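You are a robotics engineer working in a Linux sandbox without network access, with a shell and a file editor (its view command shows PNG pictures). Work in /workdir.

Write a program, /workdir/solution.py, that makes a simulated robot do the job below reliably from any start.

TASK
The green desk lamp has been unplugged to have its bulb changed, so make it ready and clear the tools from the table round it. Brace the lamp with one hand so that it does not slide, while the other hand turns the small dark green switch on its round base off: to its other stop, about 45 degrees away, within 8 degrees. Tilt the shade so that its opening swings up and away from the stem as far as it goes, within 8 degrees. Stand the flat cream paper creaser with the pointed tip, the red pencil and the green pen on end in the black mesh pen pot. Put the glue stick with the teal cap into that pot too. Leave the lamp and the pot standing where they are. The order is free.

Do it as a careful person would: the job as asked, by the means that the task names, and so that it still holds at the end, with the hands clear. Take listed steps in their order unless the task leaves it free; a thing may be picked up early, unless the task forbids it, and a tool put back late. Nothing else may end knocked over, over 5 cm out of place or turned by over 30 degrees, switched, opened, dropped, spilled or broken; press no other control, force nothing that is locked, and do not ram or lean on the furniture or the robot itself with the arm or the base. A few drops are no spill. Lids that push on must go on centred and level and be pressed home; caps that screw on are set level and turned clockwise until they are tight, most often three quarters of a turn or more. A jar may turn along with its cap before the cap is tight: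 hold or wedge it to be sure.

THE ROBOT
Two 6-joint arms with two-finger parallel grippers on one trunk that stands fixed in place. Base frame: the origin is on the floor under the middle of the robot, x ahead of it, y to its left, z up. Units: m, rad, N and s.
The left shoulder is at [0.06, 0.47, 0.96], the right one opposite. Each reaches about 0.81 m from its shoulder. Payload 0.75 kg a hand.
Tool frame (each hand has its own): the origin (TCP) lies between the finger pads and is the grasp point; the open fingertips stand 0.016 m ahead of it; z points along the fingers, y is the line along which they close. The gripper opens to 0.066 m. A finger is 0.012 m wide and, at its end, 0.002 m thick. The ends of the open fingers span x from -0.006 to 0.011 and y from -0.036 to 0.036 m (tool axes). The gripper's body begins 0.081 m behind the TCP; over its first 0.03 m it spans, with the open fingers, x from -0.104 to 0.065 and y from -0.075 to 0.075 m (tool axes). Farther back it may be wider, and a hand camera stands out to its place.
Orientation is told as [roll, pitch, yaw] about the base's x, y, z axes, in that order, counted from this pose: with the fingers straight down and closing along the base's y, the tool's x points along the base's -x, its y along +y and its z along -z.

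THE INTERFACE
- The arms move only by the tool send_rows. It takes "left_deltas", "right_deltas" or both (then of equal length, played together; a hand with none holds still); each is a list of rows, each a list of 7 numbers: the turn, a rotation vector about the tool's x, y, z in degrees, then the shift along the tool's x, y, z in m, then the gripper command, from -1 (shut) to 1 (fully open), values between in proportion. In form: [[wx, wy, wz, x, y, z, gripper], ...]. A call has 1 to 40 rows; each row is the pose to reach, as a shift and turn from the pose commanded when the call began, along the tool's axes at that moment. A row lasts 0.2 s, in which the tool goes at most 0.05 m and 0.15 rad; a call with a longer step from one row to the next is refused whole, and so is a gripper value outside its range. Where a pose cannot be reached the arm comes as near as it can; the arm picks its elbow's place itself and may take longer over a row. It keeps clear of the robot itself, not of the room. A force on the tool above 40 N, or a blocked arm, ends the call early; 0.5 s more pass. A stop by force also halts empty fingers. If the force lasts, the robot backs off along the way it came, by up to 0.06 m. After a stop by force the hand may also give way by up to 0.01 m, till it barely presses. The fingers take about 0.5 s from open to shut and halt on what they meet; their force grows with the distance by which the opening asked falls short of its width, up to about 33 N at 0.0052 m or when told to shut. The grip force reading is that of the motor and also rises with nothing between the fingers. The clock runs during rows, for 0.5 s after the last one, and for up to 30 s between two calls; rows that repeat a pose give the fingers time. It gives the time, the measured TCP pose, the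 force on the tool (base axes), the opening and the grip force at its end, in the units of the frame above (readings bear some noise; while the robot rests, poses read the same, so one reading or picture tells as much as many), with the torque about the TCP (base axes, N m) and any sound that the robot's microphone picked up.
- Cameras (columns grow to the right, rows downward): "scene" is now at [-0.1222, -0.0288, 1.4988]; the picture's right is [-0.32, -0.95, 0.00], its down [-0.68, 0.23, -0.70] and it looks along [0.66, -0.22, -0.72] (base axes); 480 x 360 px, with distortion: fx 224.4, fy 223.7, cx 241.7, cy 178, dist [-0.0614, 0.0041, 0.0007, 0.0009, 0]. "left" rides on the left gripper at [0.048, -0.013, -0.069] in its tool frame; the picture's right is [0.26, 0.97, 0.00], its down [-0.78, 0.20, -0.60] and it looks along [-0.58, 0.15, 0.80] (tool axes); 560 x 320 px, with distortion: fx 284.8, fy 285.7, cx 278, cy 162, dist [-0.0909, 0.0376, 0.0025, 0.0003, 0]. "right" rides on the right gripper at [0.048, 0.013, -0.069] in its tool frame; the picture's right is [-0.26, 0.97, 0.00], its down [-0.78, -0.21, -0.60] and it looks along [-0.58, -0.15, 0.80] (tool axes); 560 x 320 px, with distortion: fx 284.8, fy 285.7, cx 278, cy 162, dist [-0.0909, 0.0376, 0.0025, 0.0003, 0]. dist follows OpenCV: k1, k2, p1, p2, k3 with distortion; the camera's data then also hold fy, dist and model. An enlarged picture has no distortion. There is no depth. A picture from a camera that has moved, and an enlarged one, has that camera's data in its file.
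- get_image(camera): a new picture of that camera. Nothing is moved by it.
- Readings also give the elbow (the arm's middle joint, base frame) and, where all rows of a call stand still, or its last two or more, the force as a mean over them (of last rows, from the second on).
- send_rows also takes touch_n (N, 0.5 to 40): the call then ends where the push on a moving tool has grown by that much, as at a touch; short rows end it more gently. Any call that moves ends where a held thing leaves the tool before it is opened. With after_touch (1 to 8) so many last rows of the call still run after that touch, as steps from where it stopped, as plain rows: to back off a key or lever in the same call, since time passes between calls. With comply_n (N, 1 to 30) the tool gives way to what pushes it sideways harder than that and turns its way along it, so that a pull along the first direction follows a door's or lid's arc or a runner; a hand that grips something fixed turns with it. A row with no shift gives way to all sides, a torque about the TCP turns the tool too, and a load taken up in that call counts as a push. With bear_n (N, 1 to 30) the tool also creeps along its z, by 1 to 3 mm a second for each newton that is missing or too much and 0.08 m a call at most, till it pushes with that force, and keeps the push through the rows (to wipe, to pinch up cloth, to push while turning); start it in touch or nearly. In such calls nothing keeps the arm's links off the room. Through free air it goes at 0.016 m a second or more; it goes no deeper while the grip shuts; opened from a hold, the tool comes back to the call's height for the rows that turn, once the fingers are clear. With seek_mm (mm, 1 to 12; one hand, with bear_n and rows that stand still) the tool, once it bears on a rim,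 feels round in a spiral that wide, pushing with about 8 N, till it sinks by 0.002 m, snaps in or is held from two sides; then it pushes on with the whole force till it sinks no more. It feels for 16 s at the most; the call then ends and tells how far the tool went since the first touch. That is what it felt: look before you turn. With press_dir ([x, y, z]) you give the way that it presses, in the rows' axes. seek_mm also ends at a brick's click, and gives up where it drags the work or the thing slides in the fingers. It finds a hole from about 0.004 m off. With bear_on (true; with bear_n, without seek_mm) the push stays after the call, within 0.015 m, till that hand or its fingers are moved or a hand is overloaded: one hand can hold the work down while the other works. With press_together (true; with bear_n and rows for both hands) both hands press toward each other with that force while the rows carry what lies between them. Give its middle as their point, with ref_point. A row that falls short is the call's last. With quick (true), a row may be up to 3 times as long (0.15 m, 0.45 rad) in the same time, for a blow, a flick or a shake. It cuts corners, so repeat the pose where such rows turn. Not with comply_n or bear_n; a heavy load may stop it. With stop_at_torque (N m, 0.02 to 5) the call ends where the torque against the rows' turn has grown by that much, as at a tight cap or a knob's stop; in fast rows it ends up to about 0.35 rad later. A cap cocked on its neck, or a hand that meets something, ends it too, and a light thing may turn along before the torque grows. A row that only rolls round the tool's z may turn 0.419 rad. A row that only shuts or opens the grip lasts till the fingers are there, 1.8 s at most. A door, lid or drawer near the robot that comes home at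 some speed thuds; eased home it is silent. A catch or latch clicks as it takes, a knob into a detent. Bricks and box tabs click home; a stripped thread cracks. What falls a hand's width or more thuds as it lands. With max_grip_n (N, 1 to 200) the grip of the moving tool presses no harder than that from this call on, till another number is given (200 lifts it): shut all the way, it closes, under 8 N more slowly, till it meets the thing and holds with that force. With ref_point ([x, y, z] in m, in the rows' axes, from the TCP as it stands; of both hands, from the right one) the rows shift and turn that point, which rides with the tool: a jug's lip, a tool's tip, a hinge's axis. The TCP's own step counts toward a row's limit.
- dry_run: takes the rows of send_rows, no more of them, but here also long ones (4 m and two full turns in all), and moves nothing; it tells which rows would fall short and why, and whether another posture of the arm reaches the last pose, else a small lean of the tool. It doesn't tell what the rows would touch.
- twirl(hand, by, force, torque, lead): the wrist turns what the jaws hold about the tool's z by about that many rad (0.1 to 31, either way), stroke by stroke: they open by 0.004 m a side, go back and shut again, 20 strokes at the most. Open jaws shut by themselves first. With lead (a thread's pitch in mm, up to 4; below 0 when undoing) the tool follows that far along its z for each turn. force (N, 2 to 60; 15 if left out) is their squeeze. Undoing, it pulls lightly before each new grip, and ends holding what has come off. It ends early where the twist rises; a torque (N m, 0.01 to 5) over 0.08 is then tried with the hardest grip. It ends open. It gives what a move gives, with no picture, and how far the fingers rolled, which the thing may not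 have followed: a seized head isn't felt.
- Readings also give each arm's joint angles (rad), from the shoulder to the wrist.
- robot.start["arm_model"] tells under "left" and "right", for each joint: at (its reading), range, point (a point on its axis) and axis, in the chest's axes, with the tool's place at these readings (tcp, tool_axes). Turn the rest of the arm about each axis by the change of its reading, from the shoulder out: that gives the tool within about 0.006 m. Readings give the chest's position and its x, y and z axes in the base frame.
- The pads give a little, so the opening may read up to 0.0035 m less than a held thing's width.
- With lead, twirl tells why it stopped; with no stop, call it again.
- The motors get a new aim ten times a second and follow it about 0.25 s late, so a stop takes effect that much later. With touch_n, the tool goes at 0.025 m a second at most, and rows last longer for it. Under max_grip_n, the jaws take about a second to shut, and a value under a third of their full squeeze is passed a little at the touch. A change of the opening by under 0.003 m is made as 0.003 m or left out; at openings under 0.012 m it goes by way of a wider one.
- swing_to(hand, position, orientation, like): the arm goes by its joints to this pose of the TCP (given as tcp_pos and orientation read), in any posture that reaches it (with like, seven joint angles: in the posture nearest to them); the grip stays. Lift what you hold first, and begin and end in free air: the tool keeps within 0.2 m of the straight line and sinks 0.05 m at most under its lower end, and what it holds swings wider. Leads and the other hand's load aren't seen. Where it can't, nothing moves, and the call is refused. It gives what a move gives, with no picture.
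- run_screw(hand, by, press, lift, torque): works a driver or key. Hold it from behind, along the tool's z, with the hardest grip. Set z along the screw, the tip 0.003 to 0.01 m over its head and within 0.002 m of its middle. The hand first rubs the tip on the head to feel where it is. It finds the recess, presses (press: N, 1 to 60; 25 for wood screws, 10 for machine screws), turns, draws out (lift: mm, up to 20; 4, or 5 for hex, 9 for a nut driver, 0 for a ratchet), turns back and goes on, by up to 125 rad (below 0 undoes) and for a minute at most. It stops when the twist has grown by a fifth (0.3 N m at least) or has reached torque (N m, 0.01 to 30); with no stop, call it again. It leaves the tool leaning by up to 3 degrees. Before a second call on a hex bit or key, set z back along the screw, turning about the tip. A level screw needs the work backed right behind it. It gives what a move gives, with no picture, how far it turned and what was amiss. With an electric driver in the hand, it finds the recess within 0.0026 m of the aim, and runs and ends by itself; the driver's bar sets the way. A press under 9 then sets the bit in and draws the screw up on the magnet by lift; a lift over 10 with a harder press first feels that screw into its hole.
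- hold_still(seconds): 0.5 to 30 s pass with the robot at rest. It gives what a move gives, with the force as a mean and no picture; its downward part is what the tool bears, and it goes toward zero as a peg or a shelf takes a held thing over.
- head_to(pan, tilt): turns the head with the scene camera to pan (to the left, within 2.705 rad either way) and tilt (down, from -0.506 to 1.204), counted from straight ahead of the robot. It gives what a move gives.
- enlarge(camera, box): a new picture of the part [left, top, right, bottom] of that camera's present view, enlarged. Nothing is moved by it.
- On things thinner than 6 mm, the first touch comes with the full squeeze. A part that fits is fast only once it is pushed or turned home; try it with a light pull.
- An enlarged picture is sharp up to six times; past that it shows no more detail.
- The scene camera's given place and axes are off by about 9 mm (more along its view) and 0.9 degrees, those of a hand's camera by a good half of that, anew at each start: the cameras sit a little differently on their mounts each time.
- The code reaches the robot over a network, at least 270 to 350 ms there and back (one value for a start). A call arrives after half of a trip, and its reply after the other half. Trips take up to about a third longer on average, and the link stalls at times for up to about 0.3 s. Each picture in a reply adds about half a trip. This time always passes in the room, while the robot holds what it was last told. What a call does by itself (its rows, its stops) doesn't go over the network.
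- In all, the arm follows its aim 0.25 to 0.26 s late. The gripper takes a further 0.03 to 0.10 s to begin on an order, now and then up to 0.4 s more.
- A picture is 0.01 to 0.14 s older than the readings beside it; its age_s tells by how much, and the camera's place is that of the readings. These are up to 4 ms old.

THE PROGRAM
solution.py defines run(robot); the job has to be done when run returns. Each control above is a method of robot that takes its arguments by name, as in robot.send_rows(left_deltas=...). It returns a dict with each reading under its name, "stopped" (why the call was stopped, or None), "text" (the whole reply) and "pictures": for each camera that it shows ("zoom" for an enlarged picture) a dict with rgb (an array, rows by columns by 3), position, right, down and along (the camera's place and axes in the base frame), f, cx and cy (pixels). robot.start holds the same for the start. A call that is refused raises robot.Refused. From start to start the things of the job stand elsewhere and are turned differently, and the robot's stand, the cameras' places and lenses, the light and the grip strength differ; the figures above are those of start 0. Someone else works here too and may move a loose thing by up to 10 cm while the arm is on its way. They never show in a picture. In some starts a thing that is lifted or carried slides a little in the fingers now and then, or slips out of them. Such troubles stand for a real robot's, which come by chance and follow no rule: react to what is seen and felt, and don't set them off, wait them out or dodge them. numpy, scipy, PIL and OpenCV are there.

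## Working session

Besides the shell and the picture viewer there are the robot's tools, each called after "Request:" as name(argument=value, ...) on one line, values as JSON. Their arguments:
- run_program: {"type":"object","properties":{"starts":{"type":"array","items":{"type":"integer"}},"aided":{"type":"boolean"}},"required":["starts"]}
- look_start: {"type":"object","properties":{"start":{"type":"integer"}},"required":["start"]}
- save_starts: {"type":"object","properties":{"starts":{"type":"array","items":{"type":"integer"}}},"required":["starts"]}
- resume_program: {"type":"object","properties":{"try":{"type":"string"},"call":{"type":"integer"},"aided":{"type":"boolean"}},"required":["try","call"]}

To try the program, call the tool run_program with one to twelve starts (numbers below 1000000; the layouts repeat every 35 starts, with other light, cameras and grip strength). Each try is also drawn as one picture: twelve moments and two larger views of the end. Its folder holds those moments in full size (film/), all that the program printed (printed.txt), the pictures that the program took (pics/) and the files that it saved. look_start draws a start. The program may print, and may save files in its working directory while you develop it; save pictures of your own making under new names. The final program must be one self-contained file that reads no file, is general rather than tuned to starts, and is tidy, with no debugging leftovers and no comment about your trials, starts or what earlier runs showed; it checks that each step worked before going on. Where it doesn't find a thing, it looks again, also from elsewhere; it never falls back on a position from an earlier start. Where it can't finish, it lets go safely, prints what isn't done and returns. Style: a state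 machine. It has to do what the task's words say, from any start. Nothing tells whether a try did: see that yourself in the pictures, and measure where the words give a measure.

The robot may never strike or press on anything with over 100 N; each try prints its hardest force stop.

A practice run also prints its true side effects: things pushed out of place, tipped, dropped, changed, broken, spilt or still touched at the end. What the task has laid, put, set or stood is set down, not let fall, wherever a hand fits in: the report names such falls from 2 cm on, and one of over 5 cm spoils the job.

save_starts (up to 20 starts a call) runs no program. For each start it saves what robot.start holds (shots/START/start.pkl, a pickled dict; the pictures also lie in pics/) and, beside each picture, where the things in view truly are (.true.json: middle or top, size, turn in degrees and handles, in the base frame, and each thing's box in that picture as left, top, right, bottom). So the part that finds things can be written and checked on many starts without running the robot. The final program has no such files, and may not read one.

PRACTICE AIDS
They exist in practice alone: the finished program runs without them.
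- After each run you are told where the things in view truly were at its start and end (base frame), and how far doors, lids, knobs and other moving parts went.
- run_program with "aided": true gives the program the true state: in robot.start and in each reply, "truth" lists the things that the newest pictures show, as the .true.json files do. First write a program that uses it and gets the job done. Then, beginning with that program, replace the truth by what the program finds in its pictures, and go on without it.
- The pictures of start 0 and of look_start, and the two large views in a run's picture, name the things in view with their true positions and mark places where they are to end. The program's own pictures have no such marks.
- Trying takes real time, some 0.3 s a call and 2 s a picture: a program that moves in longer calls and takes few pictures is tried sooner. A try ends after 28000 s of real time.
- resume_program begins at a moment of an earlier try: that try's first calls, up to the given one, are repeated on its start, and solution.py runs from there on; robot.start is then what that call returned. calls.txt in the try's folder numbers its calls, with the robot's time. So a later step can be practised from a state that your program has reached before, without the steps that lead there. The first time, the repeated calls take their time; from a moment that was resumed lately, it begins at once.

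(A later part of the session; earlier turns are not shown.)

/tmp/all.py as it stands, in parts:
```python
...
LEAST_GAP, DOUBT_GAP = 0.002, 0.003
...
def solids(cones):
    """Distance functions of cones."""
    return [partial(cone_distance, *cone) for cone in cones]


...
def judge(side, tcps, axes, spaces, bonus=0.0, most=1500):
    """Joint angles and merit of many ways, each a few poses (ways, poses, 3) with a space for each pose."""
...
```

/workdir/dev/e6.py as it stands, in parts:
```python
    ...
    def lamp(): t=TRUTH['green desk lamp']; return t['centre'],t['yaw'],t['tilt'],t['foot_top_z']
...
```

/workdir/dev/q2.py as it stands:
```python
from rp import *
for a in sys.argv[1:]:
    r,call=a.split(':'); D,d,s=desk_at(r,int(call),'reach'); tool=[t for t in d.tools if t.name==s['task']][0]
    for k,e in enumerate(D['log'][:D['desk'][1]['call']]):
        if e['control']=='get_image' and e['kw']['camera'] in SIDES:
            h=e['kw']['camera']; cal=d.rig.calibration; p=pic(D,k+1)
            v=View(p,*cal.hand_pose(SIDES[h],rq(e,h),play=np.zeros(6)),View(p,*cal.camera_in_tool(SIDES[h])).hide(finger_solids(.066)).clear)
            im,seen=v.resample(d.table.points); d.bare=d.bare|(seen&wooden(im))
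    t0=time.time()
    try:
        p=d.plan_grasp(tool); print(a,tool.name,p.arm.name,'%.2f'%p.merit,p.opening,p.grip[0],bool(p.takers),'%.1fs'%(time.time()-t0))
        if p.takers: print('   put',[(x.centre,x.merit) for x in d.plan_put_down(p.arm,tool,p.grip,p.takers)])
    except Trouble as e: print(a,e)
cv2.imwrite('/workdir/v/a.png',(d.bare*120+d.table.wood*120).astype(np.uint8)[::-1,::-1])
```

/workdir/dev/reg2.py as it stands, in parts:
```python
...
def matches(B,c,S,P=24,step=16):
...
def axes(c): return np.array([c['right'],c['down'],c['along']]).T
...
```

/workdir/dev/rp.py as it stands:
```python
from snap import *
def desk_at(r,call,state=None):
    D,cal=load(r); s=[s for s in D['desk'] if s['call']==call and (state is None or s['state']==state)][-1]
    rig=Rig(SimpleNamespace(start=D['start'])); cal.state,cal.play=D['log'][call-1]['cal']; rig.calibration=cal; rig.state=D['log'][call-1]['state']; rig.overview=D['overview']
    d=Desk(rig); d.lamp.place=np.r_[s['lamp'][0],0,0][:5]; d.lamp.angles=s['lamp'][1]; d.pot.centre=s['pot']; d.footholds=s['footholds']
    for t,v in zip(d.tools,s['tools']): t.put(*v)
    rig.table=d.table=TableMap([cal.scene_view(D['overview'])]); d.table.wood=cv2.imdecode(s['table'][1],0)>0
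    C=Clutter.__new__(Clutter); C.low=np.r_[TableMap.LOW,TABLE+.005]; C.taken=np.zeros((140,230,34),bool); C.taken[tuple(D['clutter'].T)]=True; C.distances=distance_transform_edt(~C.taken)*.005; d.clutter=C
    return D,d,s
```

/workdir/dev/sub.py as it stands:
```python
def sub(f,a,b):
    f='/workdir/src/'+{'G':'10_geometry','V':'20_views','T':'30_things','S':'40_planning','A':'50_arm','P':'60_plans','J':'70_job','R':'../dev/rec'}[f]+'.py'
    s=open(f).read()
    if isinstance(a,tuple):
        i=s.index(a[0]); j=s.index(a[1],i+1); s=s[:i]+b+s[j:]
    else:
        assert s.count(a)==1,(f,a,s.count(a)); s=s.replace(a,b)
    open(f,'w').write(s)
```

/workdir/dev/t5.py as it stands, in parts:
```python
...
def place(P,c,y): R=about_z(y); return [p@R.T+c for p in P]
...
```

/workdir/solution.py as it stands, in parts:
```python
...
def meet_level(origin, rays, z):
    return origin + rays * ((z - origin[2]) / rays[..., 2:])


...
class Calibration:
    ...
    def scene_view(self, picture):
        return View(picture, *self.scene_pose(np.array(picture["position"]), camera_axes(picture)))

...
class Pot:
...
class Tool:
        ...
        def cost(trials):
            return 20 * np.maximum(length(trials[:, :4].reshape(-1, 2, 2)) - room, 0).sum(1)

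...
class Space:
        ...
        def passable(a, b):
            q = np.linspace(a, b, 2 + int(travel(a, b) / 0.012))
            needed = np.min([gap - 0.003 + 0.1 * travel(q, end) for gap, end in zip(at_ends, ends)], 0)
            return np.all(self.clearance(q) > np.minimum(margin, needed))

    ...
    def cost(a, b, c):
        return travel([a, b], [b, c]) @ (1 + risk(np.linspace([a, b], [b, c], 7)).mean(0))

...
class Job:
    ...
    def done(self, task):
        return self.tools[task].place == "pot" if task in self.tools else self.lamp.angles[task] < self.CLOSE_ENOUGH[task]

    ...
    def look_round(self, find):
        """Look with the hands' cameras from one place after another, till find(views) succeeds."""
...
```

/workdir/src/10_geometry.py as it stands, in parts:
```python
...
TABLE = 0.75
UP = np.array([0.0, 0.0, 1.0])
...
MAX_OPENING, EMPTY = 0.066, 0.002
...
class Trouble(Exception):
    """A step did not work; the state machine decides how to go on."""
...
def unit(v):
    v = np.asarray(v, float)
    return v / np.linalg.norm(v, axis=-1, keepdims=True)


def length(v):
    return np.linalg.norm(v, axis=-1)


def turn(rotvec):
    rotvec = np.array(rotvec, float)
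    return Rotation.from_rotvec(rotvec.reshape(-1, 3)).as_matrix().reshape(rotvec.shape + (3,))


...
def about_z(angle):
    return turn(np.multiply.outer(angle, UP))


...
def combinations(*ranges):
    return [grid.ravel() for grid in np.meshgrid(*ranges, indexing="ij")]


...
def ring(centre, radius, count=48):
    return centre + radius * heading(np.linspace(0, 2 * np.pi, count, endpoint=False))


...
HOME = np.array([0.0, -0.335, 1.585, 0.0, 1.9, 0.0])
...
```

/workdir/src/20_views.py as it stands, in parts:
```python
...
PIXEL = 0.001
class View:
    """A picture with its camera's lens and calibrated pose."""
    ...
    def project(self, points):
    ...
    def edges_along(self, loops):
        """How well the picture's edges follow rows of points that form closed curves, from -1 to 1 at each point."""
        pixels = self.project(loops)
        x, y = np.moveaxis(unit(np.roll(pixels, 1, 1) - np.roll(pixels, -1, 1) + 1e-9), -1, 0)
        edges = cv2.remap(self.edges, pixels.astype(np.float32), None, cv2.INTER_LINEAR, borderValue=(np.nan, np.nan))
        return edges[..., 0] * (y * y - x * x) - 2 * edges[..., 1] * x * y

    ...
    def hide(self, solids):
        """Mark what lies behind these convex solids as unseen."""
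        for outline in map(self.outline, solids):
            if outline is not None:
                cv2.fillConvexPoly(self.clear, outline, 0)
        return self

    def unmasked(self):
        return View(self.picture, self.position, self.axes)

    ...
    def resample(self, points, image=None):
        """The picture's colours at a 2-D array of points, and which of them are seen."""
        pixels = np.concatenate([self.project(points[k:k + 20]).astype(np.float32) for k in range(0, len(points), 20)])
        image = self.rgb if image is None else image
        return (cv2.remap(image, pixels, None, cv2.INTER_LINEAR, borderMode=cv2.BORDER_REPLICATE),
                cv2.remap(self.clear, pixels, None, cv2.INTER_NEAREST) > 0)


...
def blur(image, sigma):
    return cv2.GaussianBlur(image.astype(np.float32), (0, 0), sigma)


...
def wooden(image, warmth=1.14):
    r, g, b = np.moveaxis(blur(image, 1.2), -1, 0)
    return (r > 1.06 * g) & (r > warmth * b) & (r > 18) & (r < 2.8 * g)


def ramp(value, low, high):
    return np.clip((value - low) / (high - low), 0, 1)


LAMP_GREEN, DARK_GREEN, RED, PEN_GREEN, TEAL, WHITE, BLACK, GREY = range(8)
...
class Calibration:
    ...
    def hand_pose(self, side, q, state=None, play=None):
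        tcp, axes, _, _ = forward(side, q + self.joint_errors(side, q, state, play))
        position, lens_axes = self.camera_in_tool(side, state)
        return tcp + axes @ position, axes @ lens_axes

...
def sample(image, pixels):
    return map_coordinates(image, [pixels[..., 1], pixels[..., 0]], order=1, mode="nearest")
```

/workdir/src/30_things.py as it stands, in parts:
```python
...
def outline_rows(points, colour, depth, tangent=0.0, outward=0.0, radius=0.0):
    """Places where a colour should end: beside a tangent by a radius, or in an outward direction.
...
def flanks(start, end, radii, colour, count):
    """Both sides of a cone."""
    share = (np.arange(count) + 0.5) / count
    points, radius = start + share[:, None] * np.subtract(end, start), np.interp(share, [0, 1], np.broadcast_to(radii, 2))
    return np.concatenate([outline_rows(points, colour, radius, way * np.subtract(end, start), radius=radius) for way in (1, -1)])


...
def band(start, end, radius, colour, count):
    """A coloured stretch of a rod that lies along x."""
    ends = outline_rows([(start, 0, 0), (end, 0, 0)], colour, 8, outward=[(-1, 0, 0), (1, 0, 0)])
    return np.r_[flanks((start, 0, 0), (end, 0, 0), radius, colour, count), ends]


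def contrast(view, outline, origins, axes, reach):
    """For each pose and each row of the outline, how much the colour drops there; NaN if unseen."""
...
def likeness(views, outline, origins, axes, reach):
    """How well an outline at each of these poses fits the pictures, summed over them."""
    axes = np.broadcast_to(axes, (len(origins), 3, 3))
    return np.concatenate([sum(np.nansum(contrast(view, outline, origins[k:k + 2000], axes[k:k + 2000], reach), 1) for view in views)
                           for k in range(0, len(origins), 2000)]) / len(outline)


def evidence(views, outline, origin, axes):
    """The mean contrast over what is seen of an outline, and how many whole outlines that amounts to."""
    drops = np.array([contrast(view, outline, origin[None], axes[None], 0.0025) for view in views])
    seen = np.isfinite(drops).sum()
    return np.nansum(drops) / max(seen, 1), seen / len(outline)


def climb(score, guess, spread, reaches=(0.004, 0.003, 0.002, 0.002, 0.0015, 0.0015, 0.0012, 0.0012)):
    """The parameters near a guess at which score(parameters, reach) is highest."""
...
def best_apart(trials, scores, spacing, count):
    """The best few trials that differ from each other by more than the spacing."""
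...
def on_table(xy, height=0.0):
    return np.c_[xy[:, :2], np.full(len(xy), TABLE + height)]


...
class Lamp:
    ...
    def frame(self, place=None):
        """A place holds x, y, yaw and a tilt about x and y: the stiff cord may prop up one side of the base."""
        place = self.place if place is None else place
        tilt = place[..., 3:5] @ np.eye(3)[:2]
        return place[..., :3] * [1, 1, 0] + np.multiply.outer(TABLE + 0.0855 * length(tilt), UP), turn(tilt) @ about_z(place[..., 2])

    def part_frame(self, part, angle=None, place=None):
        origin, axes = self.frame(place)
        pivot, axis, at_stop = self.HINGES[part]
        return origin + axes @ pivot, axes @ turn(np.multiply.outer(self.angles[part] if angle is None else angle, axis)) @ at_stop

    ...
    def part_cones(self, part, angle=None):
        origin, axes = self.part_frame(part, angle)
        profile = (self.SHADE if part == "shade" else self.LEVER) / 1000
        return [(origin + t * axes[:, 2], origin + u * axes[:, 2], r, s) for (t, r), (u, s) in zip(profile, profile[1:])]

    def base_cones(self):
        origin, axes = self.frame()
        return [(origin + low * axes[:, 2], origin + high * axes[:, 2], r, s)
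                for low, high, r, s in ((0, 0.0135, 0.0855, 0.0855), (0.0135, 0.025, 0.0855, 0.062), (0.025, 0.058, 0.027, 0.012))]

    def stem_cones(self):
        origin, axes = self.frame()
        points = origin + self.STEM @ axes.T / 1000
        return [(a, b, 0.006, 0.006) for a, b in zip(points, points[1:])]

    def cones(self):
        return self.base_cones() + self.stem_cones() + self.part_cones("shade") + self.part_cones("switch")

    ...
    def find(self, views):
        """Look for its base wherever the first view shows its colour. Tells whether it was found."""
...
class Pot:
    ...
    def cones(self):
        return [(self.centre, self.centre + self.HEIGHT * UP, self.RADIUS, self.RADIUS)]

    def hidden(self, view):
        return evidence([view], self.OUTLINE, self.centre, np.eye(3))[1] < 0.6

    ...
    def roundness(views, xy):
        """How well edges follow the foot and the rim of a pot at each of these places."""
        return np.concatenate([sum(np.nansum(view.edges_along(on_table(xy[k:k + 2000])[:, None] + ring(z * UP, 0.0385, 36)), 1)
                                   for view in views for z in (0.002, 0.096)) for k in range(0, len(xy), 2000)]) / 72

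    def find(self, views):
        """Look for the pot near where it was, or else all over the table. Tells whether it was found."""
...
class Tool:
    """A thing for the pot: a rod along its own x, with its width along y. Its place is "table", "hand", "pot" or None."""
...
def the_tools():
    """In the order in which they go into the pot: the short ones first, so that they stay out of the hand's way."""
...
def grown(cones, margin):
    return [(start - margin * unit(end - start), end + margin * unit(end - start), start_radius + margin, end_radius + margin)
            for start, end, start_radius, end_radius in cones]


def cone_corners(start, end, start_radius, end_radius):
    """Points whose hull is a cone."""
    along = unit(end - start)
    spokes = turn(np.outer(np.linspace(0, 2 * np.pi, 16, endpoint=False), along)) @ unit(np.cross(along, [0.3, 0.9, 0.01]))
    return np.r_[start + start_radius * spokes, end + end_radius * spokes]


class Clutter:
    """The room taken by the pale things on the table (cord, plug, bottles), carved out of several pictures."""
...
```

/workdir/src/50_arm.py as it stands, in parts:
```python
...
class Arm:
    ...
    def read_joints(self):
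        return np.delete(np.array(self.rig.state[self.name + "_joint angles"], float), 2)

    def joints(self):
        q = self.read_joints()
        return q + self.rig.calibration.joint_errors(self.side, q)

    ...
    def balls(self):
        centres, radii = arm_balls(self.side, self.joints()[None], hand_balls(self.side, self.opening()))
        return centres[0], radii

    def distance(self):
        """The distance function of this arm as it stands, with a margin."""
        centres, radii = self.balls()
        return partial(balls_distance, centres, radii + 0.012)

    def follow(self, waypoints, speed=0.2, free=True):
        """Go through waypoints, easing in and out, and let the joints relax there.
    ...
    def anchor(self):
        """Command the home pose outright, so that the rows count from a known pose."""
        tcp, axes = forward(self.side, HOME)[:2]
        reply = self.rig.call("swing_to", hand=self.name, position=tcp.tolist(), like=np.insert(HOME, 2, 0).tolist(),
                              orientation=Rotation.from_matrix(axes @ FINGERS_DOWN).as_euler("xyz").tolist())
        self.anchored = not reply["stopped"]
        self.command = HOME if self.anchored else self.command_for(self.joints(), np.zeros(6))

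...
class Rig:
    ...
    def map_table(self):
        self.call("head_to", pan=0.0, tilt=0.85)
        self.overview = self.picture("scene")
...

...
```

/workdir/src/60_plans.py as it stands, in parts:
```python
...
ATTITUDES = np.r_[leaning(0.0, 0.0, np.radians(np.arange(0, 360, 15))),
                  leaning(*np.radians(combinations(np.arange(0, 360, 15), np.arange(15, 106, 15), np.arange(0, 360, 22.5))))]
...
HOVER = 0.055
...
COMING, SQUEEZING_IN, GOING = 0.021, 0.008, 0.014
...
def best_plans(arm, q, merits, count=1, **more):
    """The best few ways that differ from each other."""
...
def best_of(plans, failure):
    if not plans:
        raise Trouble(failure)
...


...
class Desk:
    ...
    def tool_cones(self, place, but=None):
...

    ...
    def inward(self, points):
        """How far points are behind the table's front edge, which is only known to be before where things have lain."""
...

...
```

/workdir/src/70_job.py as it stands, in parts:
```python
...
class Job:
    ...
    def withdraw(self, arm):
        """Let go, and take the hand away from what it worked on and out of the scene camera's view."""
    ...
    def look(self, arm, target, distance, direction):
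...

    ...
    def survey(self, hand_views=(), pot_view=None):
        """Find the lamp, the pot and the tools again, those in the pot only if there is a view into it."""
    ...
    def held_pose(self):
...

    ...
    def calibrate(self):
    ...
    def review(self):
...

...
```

```bash
cd /workdir/dev; cp -r ../src /tmp/src_before; cat > ed.py <<'EOF'
from sub import sub
sub('V',('''        cosine, sine, total = (blur(term''','''    def project'''),'''        terms = right ** 2 - down ** 2, 2 * right * down, right ** 2 + down ** 2
        cosine, sine, total = (blur(term.mean(-1), 1.3) for term in terms)
        vectors = np.dstack([cosine, sine]) / (total[..., None] + 0.0004)
        return np.where(self.clear[..., None] > 0, vectors, np.float32("nan"))

''')
sub('V',('''        shift = np.zeros(3)
        for span''','''            shift = shifts[edge.argmax()]'''),'''
        def sharpness(shifts, width):
            pixels = view.project(points - shifts[:, None])
            return np.tanh(2 * (sample(red, pixels + width * outward) - sample(red, pixels - width * outward))).mean(1)

        shift = np.zeros(3)
        for span, step, width in ((0.016, 0.001, 3.0), (0.0015, 0.00025, 1.2)):
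            shifts = shift + np.array(combinations(*[np.arange(-span, span + step / 2, step)] * 3)).T
            edge = np.concatenate([sharpness(some, width) for some in np.array_split(shifts, 20)])
''')
sub('T',('''    return np.concatenate([sum(np.nansum(contrast(view, outline, origins[k:k + 2000]''','''def evidence'''),'''    batches = [(origins[k:k + 2000], axes[k:k + 2000]) for k in range(0, len(origins), 2000)]
    return sum(np.concatenate([np.nansum(contrast(view, outline, *batch, reach), 1) for batch in batches])
               for view in views) / len(outline)


''')
sub('T',('''    peaks = np.array([climb(score, trial, spread) for trial in best_apart''','''    return peaks['''),'''    starts = best_apart(trials, score(trials, 0.004), 3 * np.array(spread), count)
    peaks = np.array([climb(score, start, spread) for start in starts])
''')
sub('T','''        return place[..., :3] * [1, 1, 0] + np.multiply.outer(TABLE + 0.0855 * length(tilt), UP), turn(tilt) @ about_z(place[..., 2])
''','''        origin = place[..., :3] * [1, 1, 0] + np.multiply.outer(TABLE + 0.0855 * length(tilt), UP)
        return origin, turn(tilt) @ about_z(place[..., 2])
''')
sub('T','''        return origin + axes @ pivot, axes @ turn(np.multiply.outer(self.angles[part] if angle is None else angle, axis)) @ at_stop
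''','''        angle = self.angles[part] if angle is None else angle
        return origin + axes @ pivot, axes @ turn(np.multiply.outer(angle, axis)) @ at_stop
''')
sub('T',('''        return [(origin + low * axes[:, 2], origin + high''','''    def stem_cones'''),'''        layers = (0, 0.0135, 0.0855, 0.0855), (0.0135, 0.025, 0.0855, 0.062), (0.025, 0.058, 0.027, 0.012)
        return [(origin + low * axes[:, 2], origin + high * axes[:, 2], r, s) for low, high, r, s in layers]

''')
sub('T',('''        return (likeness(views, self.BASE, *self.frame(place), reach) + like''','''    def find(self, views):
        """Look for its base'''),'''        return (likeness(views, self.BASE, *self.frame(place), reach)
                + likeness(views, self.STALK, *self.frame(place), reach)
                + likeness(views, self.OUTLINES["shade"], *self.part_frame("shade", trials[:, 5], place), 1.5 * reach)
                + likeness(views, self.OUTLINES["switch"], *self.part_frame("switch", None, place), reach)
                - 2 * length(place[:, 3:]))

''')
sub('T',('''        self.place = climb(lambda trials''','''        clarity, seen = evidence(views[:1]'''),'''
        def score(trials, reach):
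            return self.score(views, trials, reach) - 0.01 * length((trials - start) / spread) ** 2

        self.place = climb(score, start, spread)[:5]
''')
sub('T','''        parts = [(np.r_[self.BASE, self.STALK], *self.frame())] + [(self''','''        parts = [(np.r_[self.BASE, self.STALK], *self.frame())]
        parts += [(self''')
sub('T',('''        return np.concatenate([sum(np.nansum(view.edges_along''','''    def find(self, views):
        """Look for the pot'''),'''        batches = [on_table(xy[k:k + 2000])[:, None] for k in range(0, len(xy), 2000)]
        loops = [ring(z * UP, 0.0385, 36) for z in (0.002, 0.096)]
        return sum(np.concatenate([np.nansum(view.edges_along(centres + loop), 1) for centres in batches])
                   for view in views for loop in loops) / 72

''')
sub('T','''        if best.seen < 0.5 or best.clarity + self.roundness(views, best.values[None])[0] / best.seen < (0.45 if stayed else 0.62):
''','''        needed = 0.45 if stayed else 0.62
        if best.seen < 0.5 or best.clarity + self.roundness(views, best.values[None])[0] / best.seen < needed:
''')
sub('T',('''        places = np.array(combinations(*[np.linspace(-reach, reach, int(1.8''','''        return np.c_[centre + places'''),'''        rows = [np.linspace(-reach, reach, int(1.8 + 2 * reach / (0.008 + radius))) for reach in reaches]
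        places = np.array(combinations(*rows)).T
''')
sub('T','''        """The likeliest pose on the table, wherever the views show its colour and its background (the table without it) doesn't."""''','''        """The likeliest pose on the table, wherever the views show its colour and the background doesn't."""''')
sub('T','''        self.background = None
''','''        # A view of the table in which the tool's own place is hidden, so that all its likenesses are other things.
        self.background = None
''')
sub('T',('''                index, yaw = combinations(np.arange(0, len(marks)''','''                trials = np.c_[(marks'''),'''                yaws = [0.0] if upright else np.arange(0, 2 * np.pi, 0.09)
                index, yaw = combinations(np.arange(0, len(marks), 1 + len(marks) // 1500), yaws)
''')
sub('T','''            cost = np.log1p((steps[:, :4] / spreads[:4] * [3, 1, 1, 3]) ** 2).sum(1) + length(steps[:, 4:] / spreads[4:]) ** 2 / 2
''','''            cost = np.log1p((steps[:, :4] / spreads[:4] * [3, 1, 1, 3]) ** 2).sum(1)
            cost += length(steps[:, 4:] / spreads[4:]) ** 2 / 2
''')
sub('T',('''def the_tools():''','''def grown'''),'''def the_tools():
    """The four things for the pot, with their outlines."""
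    cap_spokes = ring(0, 1, 12)[:, [2, 0, 1]]
    glue = np.r_[flanks((-46, 0, 0), (6, 0, 0), 12, WHITE, 6), flanks((10, 0, 0), (46, 0, 0), 12.3, TEAL, 7),
                 outline_rows(12 * cap_spokes + (45, 0, 0), TEAL, 10, outward=cap_spokes)]
    pen = np.r_[band(-62, 20, 5, PEN_GREEN, 10), band(20, 55, 4.8, BLACK, 4)]
    blade = np.array([(x, y * np.interp(x, [52, 85], [11, 1]), 0) for x in np.arange(-80, 81, 10) for y in (-1, 1)])
    creaser = np.r_[outline_rows(blade, WHITE, np.abs(blade[:, 1]), outward=np.sign(blade) * [0, 1, 0]),
                    outline_rows([(-85, y, 0) for y in (-6, -2, 2, 6)], WHITE, 10, outward=(-1, 0, 0))]
    pencil = np.r_[band(-63, 71, 3.7, RED, 14), band(-76, -64, 3.7, WHITE, 1)]
    return [Tool("glue stick", (97, 25, 25), (-41, -35, 35, 41), TEAL, 29, glue, stands=True),
            Tool("pen", (142, 10.4, 10), (-48, -38, 36, 46), PEN_GREEN, -21, pen),
            Tool("paper creaser", (170, 22, 5), (-60, -45, 42), WHITE, -15, creaser),
            Tool("pencil", (172, 7.6, 7.4), (-56, -42, 42, 58), RED, 4, pencil)]


''')
sub('T',('''    return [(start - margin * unit(end - start)''','''def cone_corners'''),'''    return [(a - margin * unit(b - a), b + margin * unit(b - a), r + margin, s + margin) for a, b, r, s in cones]


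''')
sub('T',('''        bare = View(view.picture''','''        pale = (np.nan_to_num'''),'''        bare = View(view.picture, view.position, view.axes, view.clear.copy())
        bare.hide([cone_corners(*cone) for cone in grown(known_cones, 0.002)])
''')
sub('S',('''    return np.concatenate([hand, lower, upper], 1), np.r_''','''def corner_distance'''),'''    radii = np.r_[carried[:, 3], [0.05, 0.043, 0.041, 0.045, 0.055, 0.055, 0.047], [0.065] * 3]
    return np.concatenate([hand, lower, upper], 1), radii


''')
sub('S',''' + 2 * np.sqrt(ramp(gap, LEAST_GAP, 0.02)) - 4 * np.sqrt(ramp(gap, DOUBT_GAP, LEAST_GAP))
    return np.where(good, ease, -np.inf)''',''' + 2 * np.sqrt(ramp(gap, LEAST_GAP, 0.02))
    return np.where(good, ease - 4 * np.sqrt(ramp(gap, DOUBT_GAP, LEAST_GAP)), -np.inf)''')
sub('P',('''        q, merits = judge(arm.side, tcps[:, None], ATTITUDES[:, None]''','''        return best_of(best_plans(arm, q, merits), "there is no place'''),'''        bonus = 5 * rays @ unit(direction) - strain
        q, merits = judge(arm.side, tcps[:, None], ATTITUDES[:, None], [self.space(arm, MAX_OPENING)], bonus, 400)
''')
sub('P','''        rest = self.lamp.base_cones() + self.lamp.stem_cones() + self.lamp.part_cones("shade" if part == "switch" else "switch")
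''','''        other_part = "shade" if part == "switch" else "switch"
        rest = self.lamp.base_cones() + self.lamp.stem_cones() + self.lamp.part_cones(other_part)
''')
sub('P','''        tcps = np.stack([tcps - HOVER * axes[..., 2], tcps - HOVER / 2 * axes[..., 2], tcps, tcps + 0.03 * UP, tcps + 0.06 * UP], 1)
''','''        back = -HOVER * axes[..., 2]
        tcps = np.stack([tcps + back, tcps + back / 2, tcps, tcps + 0.03 * UP, tcps + 0.06 * UP], 1)
''')
sub('P','''        bonus = -2 * self.hidden(arm, hovers, np.concatenate([ring(self.pot.centre + z * UP, 0.03, 4) for z in (0.02, 0.1, 0.15)]))
''','''        watched = np.concatenate([ring(self.pot.centre + z * UP, 0.03, 4) for z in (0.02, 0.1, 0.15)])
        bonus = -2 * self.hidden(arm, hovers, watched)
''')
sub('P','''touching=True)] * 4 + [self.space(arm, tool.width + GOING, tool)] * 2''','''touching=True)] * 4
        spaces += [self.space(arm, tool.width + GOING, tool)] * 2''')
sub('P','"""How bad it would be to lose a held tool in these postures: it is safest low over the table, well behind its edge."""','"""How bad it would be to lose a held tool in these postures: best is low and well behind the table\'s edge."""')
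sub('P','"""Poses for a tool on bare wood, with a bonus for being far from the edge and from other things, and in plain view."""','"""Poses for a tool on bare wood, with a bonus for being in plain view and far from the edge and other things."""')
sub('P',('''        room = [PIXEL * cv2.distanceTransform(bare''','''        room = np.min(room'''),'''        others = solids(self.lamp.cones() + self.pot.cones() + self.tool_cones("table", tool))
        room = [PIXEL * cv2.distanceTransform(bare, cv2.DIST_L2, 3)[cells], self.inward(points)]
        room += [distance(points) for distance in others]
''')
sub('J',('''        for arm in self.arms:
            places = ((0.4, 0.35, 0.2)''','''            self.withdraw(arm)
            if found:'''),'''        places, distance = ((0.4, 0.35, 0.2), (0.4, 0.08, 0.0), (0.62, 0.15, 0.3)), 0.36 if self.lamp.found else 0.58
        for arm in self.arms:
            found = any(find([self.look(arm, (x, y * arm.side, TABLE), distance, (ahead, -0.4 * arm.side, -1))])
                        for x, y, ahead in places)
''')
sub('J','''        if found.clarity > 0.25 and length(tool.balls(found.centre, found.axes) - tool.balls(*self.held_pose())).max() > 0.006:
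''','''        slid = length(tool.balls(found.centre, found.axes) - tool.balls(*self.held_pose())).max()
        if found.clarity > 0.25 and slid > 0.006:
''')
sub('J',('''    def calibrate(self):''','''    def review(self):'''),'''    def calibrate(self):
        """Map the table, then look at it with each hand's camera from three places."""
        calibration = self.rig.calibration
        for arm in self.arms:
            arm.follow([arm.joints(), HOME], free=False)
            arm.anchor()
        self.rig.map_table()
        self.survey()
        looks, base = [], self.lamp.frame()[0]
        for arm in self.arms:
            for target, direction in (((0.36, 0.32 * arm.side, TABLE), (0.15, 0, -1)),
                                      (base + (0, 0.07 * arm.side, 0), (-0.1, -0.8 * arm.side, -1)),
                                      (base + (-0.07, 0.05 * arm.side, 0), (0.7, -0.2 * arm.side, -1))):
                view = self.look(arm, target, 0.3, direction)
                looks.append((view, arm.side, arm.read_joints(), calibration.play[arm.side]))
            self.withdraw(arm)
        if not all(calibration.matches.values()):
            raise Trouble("a hand's pictures don't match the table")
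        views = [View(view.picture, *calibration.hand_pose(side, q, play=play), view.clear) for view, side, q, play in looks]
        for tool in self.desk.tools:
            tool.place = None
        self.survey(views)
        self.desk.note_surroundings(views)
        return self.choose

''')
sub('P','''    def space(self, arm, opening=None''','''    def note_surroundings(self, hand_views):
        """Keep what the first pictures tell of the table and of the things that are no part of the job."""
        tools = self.tool_cones("table")
        known = self.lamp.cones() + self.pot.cones() + tools
        self.clutter = Clutter([self.table] + hand_views, known, self.lamp.frame()[0])
        self.footholds = np.array([end for cone in known for end in cone[:2] if end[2] < TABLE + 0.015])
        for image, seen in (view.resample(self.table.points) for view in hand_views):
            self.bare = self.bare | (seen & wooden(image, warmth=1.55))
        background = self.table.unmasked().hide([cone_corners(*cone) for cone in grown(tools, 0.008)])
        for tool in self.tools:
            tool.background = background if tool.place else None

    def space(self, arm, opening=None''')
EOF
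python3 ed.py; cat > wrap.py <<'EOF'
import ast,glob,io,tokenize,re
LIM=120
def once(src):
    lines=src.split('\n'); toks=list(tokenize.generate_tokens(io.StringIO(src).readline))
    stack=[]; cand={}; fs=0; prev=None
    for t in toks:
        if t.type==tokenize.FSTRING_START: 
            fs+=1
            if fs>1: continue
        elif t.type==tokenize.FSTRING_END: fs-=1; prev=t; continue
        elif fs: continue
        r,c=t.start
        if stack and prev and prev.end[0]==r and t.type not in (tokenize.NL,tokenize.COMMENT):
            kind=0 if t.string in ('for','if') and t.type==tokenize.NAME else 1 if prev.string==',' and t.string not in ')]}' else 2 if t.string in '+-' and t.string and lines[r-1][c+1]==' ' else None
            if kind is not None: cand.setdefault(r,[]).append((len(stack),kind,c,stack[-1]))
        if t.type==tokenize.OP and t.string in '([{': stack.append(c+1)
        if t.type==tokenize.OP and t.string in ')]}': stack.pop()
        prev=t
    for r,l in enumerate(lines,1):
        if len(l)>LIM:
            ok=[(d,k,-c,c,ind) for d,k,c,ind in cand.get(r,[]) if c<=LIM+1 and ind+len(l)-c<=LIM and c>ind+8]
            if ok:
                d,k=min(ok)[:2]; same=[o for o in ok if o[:2]==(d,k)]
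                long=[o for o in same if len(l)-o[3]>=18]
                _,_,_,c,ind=min(long or same)
                lines[r-1:r]=[l[:c].rstrip(),' '*ind+l[c:]]; return '\n'.join(lines)
for f in sorted(glob.glob('/workdir/src/*.py')):
    s=o=open(f).read()
    while (n:=once(s)): s=n
    assert ast.dump(ast.parse(s))==ast.dump(ast.parse(o)); open(f,'w').write(s)
EOF
cp -r ../src /tmp/src_mid; python3 wrap.py; cd ..; diff -r /tmp/src_mid src | grep '^>' | cut -c3-; echo ======; grep -nE '.{121,}' src/*.py | sed 's/^src\/\(..\)[a-z_]*.py/\1/'
```

```text
    joints = [(shoulder(side), pitch, 3), (elbow, pitch, 2), (wrist, -side * forearm[:, 2], 1),
              (wrist, forearm[:, 1], 1)]
    x, y = np.meshgrid(np.arange(low[0], high[0] - 1e-6, PIXEL),
                       np.arange(low[1], high[1] - 1e-6, PIXEL), indexing="ij")
        super().__init__(picture, position, np.array([[0, 1, 0], [1, 0, 0], [0, 0, -1.0]]),
                         (weight > 0).astype(np.uint8))
                    shift = [row - reach + peak(*fit[row - 1:row + 2, col]),
                             col - reach + peak(*fit[row, col - 1:col + 2]), 0]
            views = [View(picture, *self.hand_pose(side, q + roll * np.eye(6)[5], state, play), clear)
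                     for roll in rolls]
                gap = meet_level(position, hand_rays @ axes.T,
                                 TABLE) - meet_level(origin, scene_rays @ scene_axes.T, TABLE)
    points, radius = start + share[:, None] * np.subtract(end, start), np.interp(share, [0, 1],
                                                                                 np.broadcast_to(radii, 2))
    return np.concatenate([outline_rows(points, colour, radius, way * np.subtract(end, start), radius=radius)
                           for way in (1, -1)])
    STEM = np.array([(0, 0, 55), (-3.5, 0.3, 133), (-13.4, 1.7, 203), (-22.9, 5, 263), (-25.1, 4.2, 303),
                     (-17.1, 2.7, 348)])
    HINGES = {"shade": (np.array([0, 0, 0.375]), np.array([0, 1.0, 0]),
                        about_y(-0.611) @ about_z(0.497) @ about_y(np.pi - 0.602)),
                                        + [flanks(t * UP, u * UP, (r, s), LAMP_GREEN, 6)
                                           for (t, r), (u, s) in (SHADE[:2], SHADE[3:])]),
                "switch": np.r_[flanks(2 * UP, 36 * UP, (2.6, 3.5), DARK_GREEN, 10),
                                outline_rows([39 * UP], DARK_GREEN, 6, outward=UP)]}
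        return [(origin + t * axes[:, 2], origin + u * axes[:, 2], r, s)
                for (t, r), (u, s) in zip(profile, profile[1:])]
        centre = search(lambda xy, reach: likeness(views[:1], self.BASE, on_table(xy), np.eye(3), 2 * reach),
                        centres[:, :2], [0.004] * 2, 1)
            return (sum(likeness([view], outline, origin + shifts, axes, reach * spread / 0.003)
                        for outline, origin, axes in parts)
        return np.hypot(length(offset[..., :2]) - self.RADIUS + 0.002,
                        np.maximum(offset[..., 2] - self.HEIGHT + 0.002, 0)) - 0.002
                best = sight(views, self.outline, partial(self.resting, upright=upright), trials,
                             [0.003, 0.003, 0.04], count=6)
            return np.nansum((contrast(view, self.outline, centres, tool_axes, reach) - least) * weight,
                             1) / len(self.outline)
        found = [sight(views, self.outline, partial(poses, way=way), trials, [0.004, 0.004, 0.002, 0.002, 0.4], cost, 3)
                 for way in (1, -1)]
    spokes = turn(np.outer(np.linspace(0, 2 * np.pi, 16, endpoint=False),
                           along)) @ unit(np.cross(along, [0.3, 0.9, 0.01]))
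        axes = [np.arange(low, high, self.CELL)
                for low, high in zip(self.low, np.r_[TableMap.HIGH, TABLE + self.HEIGHT])]
        votes = np.array([self.vote(view, points.reshape(len(points), -1, 3), known_cones, 0.08 if k else 0.3)
                          for k, view in enumerate(views)])
        taken = standing | binary_propagation(standing & loop, np.ones((3, 3, 3)),
                                              possible & loop & (count + votes[0] >= 3))
        marks = cv2.dilate(pale, np.ones((3, 3), np.uint8)) + cv2.dilate(pale | (1 - bare.clear),
                                                                         np.ones((7, 7), np.uint8))
        return np.hypot(self.distances[inside[..., 0], inside[..., 1], inside[..., 2]],
                        length(index - inside) * self.CELL)
    one = [(x, r, z, r)
           for z, r, xs in ((14, 2, (0.5, 6.5)), (7, 3, (-2, 8)), (-1, 4.5, (-4, 9.5)), (-11, 6.5, (-6, 11)),
    wedge = np.array([(x, opening / 2 + y, z) for z, back, front, thick in sections for x in (back, front)
                      for y in (-0.0025, thick)])
        if cost(before, new, after) < cost(before, old,
                                           after) - 0.002 and passable(before, new) and passable(new, after):
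            rows = np.c_[np.degrees(turn_vector(origin_axes.T @ axes)), (tcps - origin) @ origin_axes,
                         np.full(len(tcps), self.grip)]
                  leaning(*np.radians(combinations(np.arange(0, 360, 15), np.arange(15, 106, 15),
                                                   np.arange(0, 360, 22.5))))]
        swept = [cone for angle in np.linspace(0, self.lamp.angles[part], 3, endpoint=False)
                 for cone in self.lamp.part_cones(part, angle)]
        spaces = [self.space(arm, 0.0, lamp=rest, targets=self.lamp.part_cones(part, angle))
                  for angle in np.r_[angles[[0, 0]], angles]]
                        pairs.append(Plan(brace=brace, push=push,
                                          merit=0.6 * brace.merit + push.merit + merit(1.0, gap)))
        tcps = tcp + np.multiply.outer([0.6, 1, 1, 1, 1],
                                       slides).swapaxes(0, 1) + np.outer([0, 0, 0.02, 0.04, 0.06], UP)
        q, merits = judge(arm.side, tcps, axes, [self.space(arm, None, tool, grip, touching=True)] * 5,
                          -18 * length(slides))
        place, lean, spin = combinations(np.arange(len(places)), np.arange(len(leans)),
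                                         np.radians(np.arange(0, 360, 15)))
            onward = np.max([self.table_ways(taker, tool, its_grip, centres, axes, bonus)[1] + worth
                             for taker, its_grip, worth in takers], 0)
                q, merits = self.table_ways(arm, tool, (grip_centres, grip_axes), tool.centre, tool.axes,
                                            bonus - cost, slack)
            best_by_tilt = [np.where(bonus == level, worth, -np.inf).argmax()
                            for level in np.unique(bonus[np.isfinite(worth)])]
        plain = outside.clarity > 0.5 and outside.seen > 0.5 and length((outside.centre
                                                                         - self.pot.centre)[:2]) > Pot.RADIUS
        views = [View(view.picture, *calibration.hand_pose(side, q, play=play), view.clear)
                 for view, side, q, play in looks]
        plan = best_of(self.desk.plan_put_down(arm, tool, self.grasp.grip, takers),
                       f"there is no room to lay the {tool.name} down")
        undone = [f"the {task} is not {'in the pot' if task in self.tools else 'at its stop'}" for task in self.attempts
                  if not self.done(task)]
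======
30:292:    """A thing for the pot: a rod along its own x, with its width along y. Its place is "table", "hand", "pot" or None."""
30:296:        self.name, self.colour, self.colour_at, self.outline, self.stands = name, colour, colour_at / 1000, outline, stands
30:391:        """The likeliest pose in the pot, either end up: by where its foot stands and where it passes the rim's level."""
60:269:        """Poses for a tool on bare wood, with a bonus for being in plain view and far from the edge and other things."""
70:36:        return self.tools[task].place == "pot" if task in self.tools else self.lamp.angles[task] < self.CLOSE_ENOUGH[task]
70:109:            if not self.lamp.find(views_of_lamp) and not self.look_round(lambda more: self.lamp.find(more + views_of_lamp)):
70:360:                return self.put_down if self.grasp.takers or self.failed == self.put_down or self.setbacks > 2 else self.aim
```

```bash
cd /workdir/dev; cat > ed.py <<'EOF'
from sub import sub
sub('V',('''    x, y = np.meshgrid(np.arange(low[0]''','''    return np.stack([x, y, np.full_like'''),'''    x, y = np.meshgrid(*[np.arange(start, end - 1e-6, PIXEL) for start, end in zip(low, high)], indexing="ij")
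''')
sub('V',('''                gap = meet_level(position, hand_rays''','''                return (gap[:, :2]'''),'''                by_hand = meet_level(position, hand_rays @ axes.T, TABLE)
                gap = by_hand - meet_level(origin, scene_rays @ scene_axes.T, TABLE)
''')
sub('T',('''    points, radius = start + share''','''    return np.concatenate([outline_rows(points, colour, radius'''),'''    points = start + share[:, None] * np.subtract(end, start)
    radius = np.interp(share, [0, 1], np.broadcast_to(radii, 2))
''')
sub('T',('''            return np.nansum((contrast(view, self.outline, centres''','''        def score(steps, reach):'''),'''            drops = contrast(view, self.outline, centres, tool_axes, reach)
            return np.nansum((drops - least) * weight, 1) / len(self.outline)

''')
sub('T',('''    spokes = turn(np.outer(np.linspace(0, 2 * np.pi, 16''','''    return np.r_[start + start_radius'''),'''    across = unit(np.cross(along, [0.3, 0.9, 0.01]))
    spokes = turn(np.outer(np.linspace(0, 2 * np.pi, 16, endpoint=False), along)) @ across
''')
sub('T',('''        marks = cv2.dilate(pale, np.ones((3, 3)''','''        marks, seen = bare.resample'''),'''        unsure = cv2.dilate(pale | (1 - bare.clear), np.ones((7, 7), np.uint8))
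        marks = cv2.dilate(pale, np.ones((3, 3), np.uint8)) + unsure
''')
sub('S',('''    one = [(x, r, z, r)
''','''    return np.r_[one, one'''),'''    rows = ((14, 2, (0.5, 6.5)), (7, 3, (-2, 8)), (-1, 4.5, (-4, 9.5)), (-11, 6.5, (-6, 11)),
            (-23, 9, (-9, 12)), (-36, 11, (-13, 15)), (-51, 12, (-19, 0, 19)), (-68, 12, (-11, 11)))
    one = np.array([(x, r, z, r) for z, r, xs in rows for x in xs]) / 1000 + [0, opening / 2, 0, 0]
''')
sub('S',('''        if cost(before, new, after) <''','''            path[k] = new'''),'''        better = cost(before, new, after) < cost(before, old, after) - 0.002
        if better and passable(before, new) and passable(new, after):
''')
sub('P',('''        tcps = tcp + np.multiply.outer([0.6''','''        best = np.argmax(merits'''),'''        tcps = tcp + slides[:, None] * np.c_[[0.6, 1, 1, 1, 1]] + np.outer([0, 0, 0.02, 0.04, 0.06], UP)
        space = self.space(arm, None, tool, grip, touching=True)
        q, merits = judge(arm.side, tcps, axes, [space] * 5, -18 * length(slides))
''')
sub('J',('''        plain = outside.clarity > 0.5''','''        # Glare can wash'''),'''        plain = min(outside.clarity, outside.seen) > 0.5 and length((outside.centre - self.pot.centre)[:2]) > Pot.RADIUS
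''')
sub('J',('''        undone = [f"the {task}''','''        print("Not done'''),'''        undone = [f"the {task} is not {'in the pot' if task in self.tools else 'at its stop'}"
                  for task in self.attempts if not self.done(task)]
''')
sub('T','''    """A thing for the pot: a rod along its own x, with its width along y. Its place is "table", "hand", "pot" or None."""''','''    """A thing for the pot: a rod along its own x, with its width along y.

    Its place is "table", "hand", "pot", or None while that is not known.
    """''')
sub('T','''        self.name, self.colour, self.colour_at, self.outline, self.stands = name, colour, colour_at / 1000, outline, stands
''','''        self.name, self.outline, self.stands = name, outline, stands
        self.colour, self.colour_at = colour, colour_at / 1000
''')
sub('T','''either end up: by where its foot stands and where it passes the rim's level."""''','''either end up: by where its foot is and where it passes the rim's level."""''')
sub('P','''with a bonus for being in plain view and far from the edge and other things."""''','''with a bonus for plain view and for room to the edge and to other things."""''')
sub('J','''        return self.tools[task].place == "pot" if task in self.tools else self.lamp.angles[task] < self.CLOSE_ENOUGH[task]
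''','''        if task in self.tools:
            return self.tools[task].place == "pot"
        return self.lamp.angles[task] < self.CLOSE_ENOUGH[task]
''')
sub('J',('''            views_of_lamp = views +''','''                raise Trouble("the lamp is not to be seen")'''),'''            views.append(self.rig.calibration.scene_view(self.rig.overview))
            if not self.lamp.find(views) and not self.look_round(lambda more: self.lamp.find(more + views)):
''')
sub('J','''                return self.put_down if self.grasp.takers or self.failed == self.put_down or self.setbacks > 2 else self.aim
''','''                lay_down = self.grasp.takers or self.failed == self.put_down or self.setbacks > 2
                return self.put_down if lay_down else self.aim
''')
EOF
python3 ed.py; cd ..; grep -nE '.{121,}' src/*.py; cat src/*.py > solution.py; python3 - <<'EOF'
import numpy as np, glob
def load(d):
    g={}; exec('\n'.join(open(f).read() for f in sorted(glob.glob(d+'/*.py'))),g); return g
a,b=load('/tmp/src_before'),load('/workdir/src')
for x,y in zip(a['the_tools'](),b['the_tools']()): print(x.name,np.abs(x.outline-y.outline).max())
print(np.abs(a['finger_balls'](.02)-b['finger_balls'](.02)).max(), np.abs(a['level_grid']([0,0],[.1,.2],1)-b['level_grid']([0,0],[.1,.2],1)).max())
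EOF
cd dev; python3 q2.py 017_start15:206; cat fake.py | head -20
```

```text
glue stick 0.0
pen 0.0
paper creaser 0.0
pencil 0.0
0.0 0.0
017_start15:206 paper creaser right 1.18 0.043 [-0.056  0.     0.014] True 4.0s
   put [(array([0.265, 0.05 , 0.752]), np.float64(5.68230876258572))]
from off import *
import truth as TR
def fake(s):
    T=TR.truth(s); robot=SimpleNamespace(start=TR.start(s)); rig=Rig(robot); rig.state=dict(rig.state)
    for h in SIDES: rig.state[h+'_joint angles']=list(np.insert(HOME,2,0))
    rig.table=TableMap([rig.calibration.scene_view(robot.start['pictures']['scene'])])
    d=Desk(rig); d.table=rig.table; L=T["green desk lamp"]; d.lamp.place=np.r_[L["centre"][:2],np.radians(L["yaw"]-90),0,0]
    d.pot.centre=at_height(T['pen pot']['centre'],TABLE); d.clutter=SimpleNamespace(distance=lambda p:np.ones(p.shape[:-1]))
    for t in d.tools:
        tt=T.get(t.name.replace('paper creaser','bone folder'))
        if tt is None: continue
        c,a=t.resting(np.array([[*tt['centre'][:2],np.radians(tt['yaw'])]]),t.stands); t.put('table',c[0],a[0])
    d.footholds=np.array([e for c in d.lamp.cones()+d.pot.cones()+d.tool_cones('table') for e in c[:2] if e[2]<TABLE+.015])
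    return d,T
def att(R): 
    z=R[:,2]; return f"az{np.degrees(bearing(z)):.0f} t{np.degrees(np.arccos(np.clip(-z[2],-1,1))):.0f}"
```

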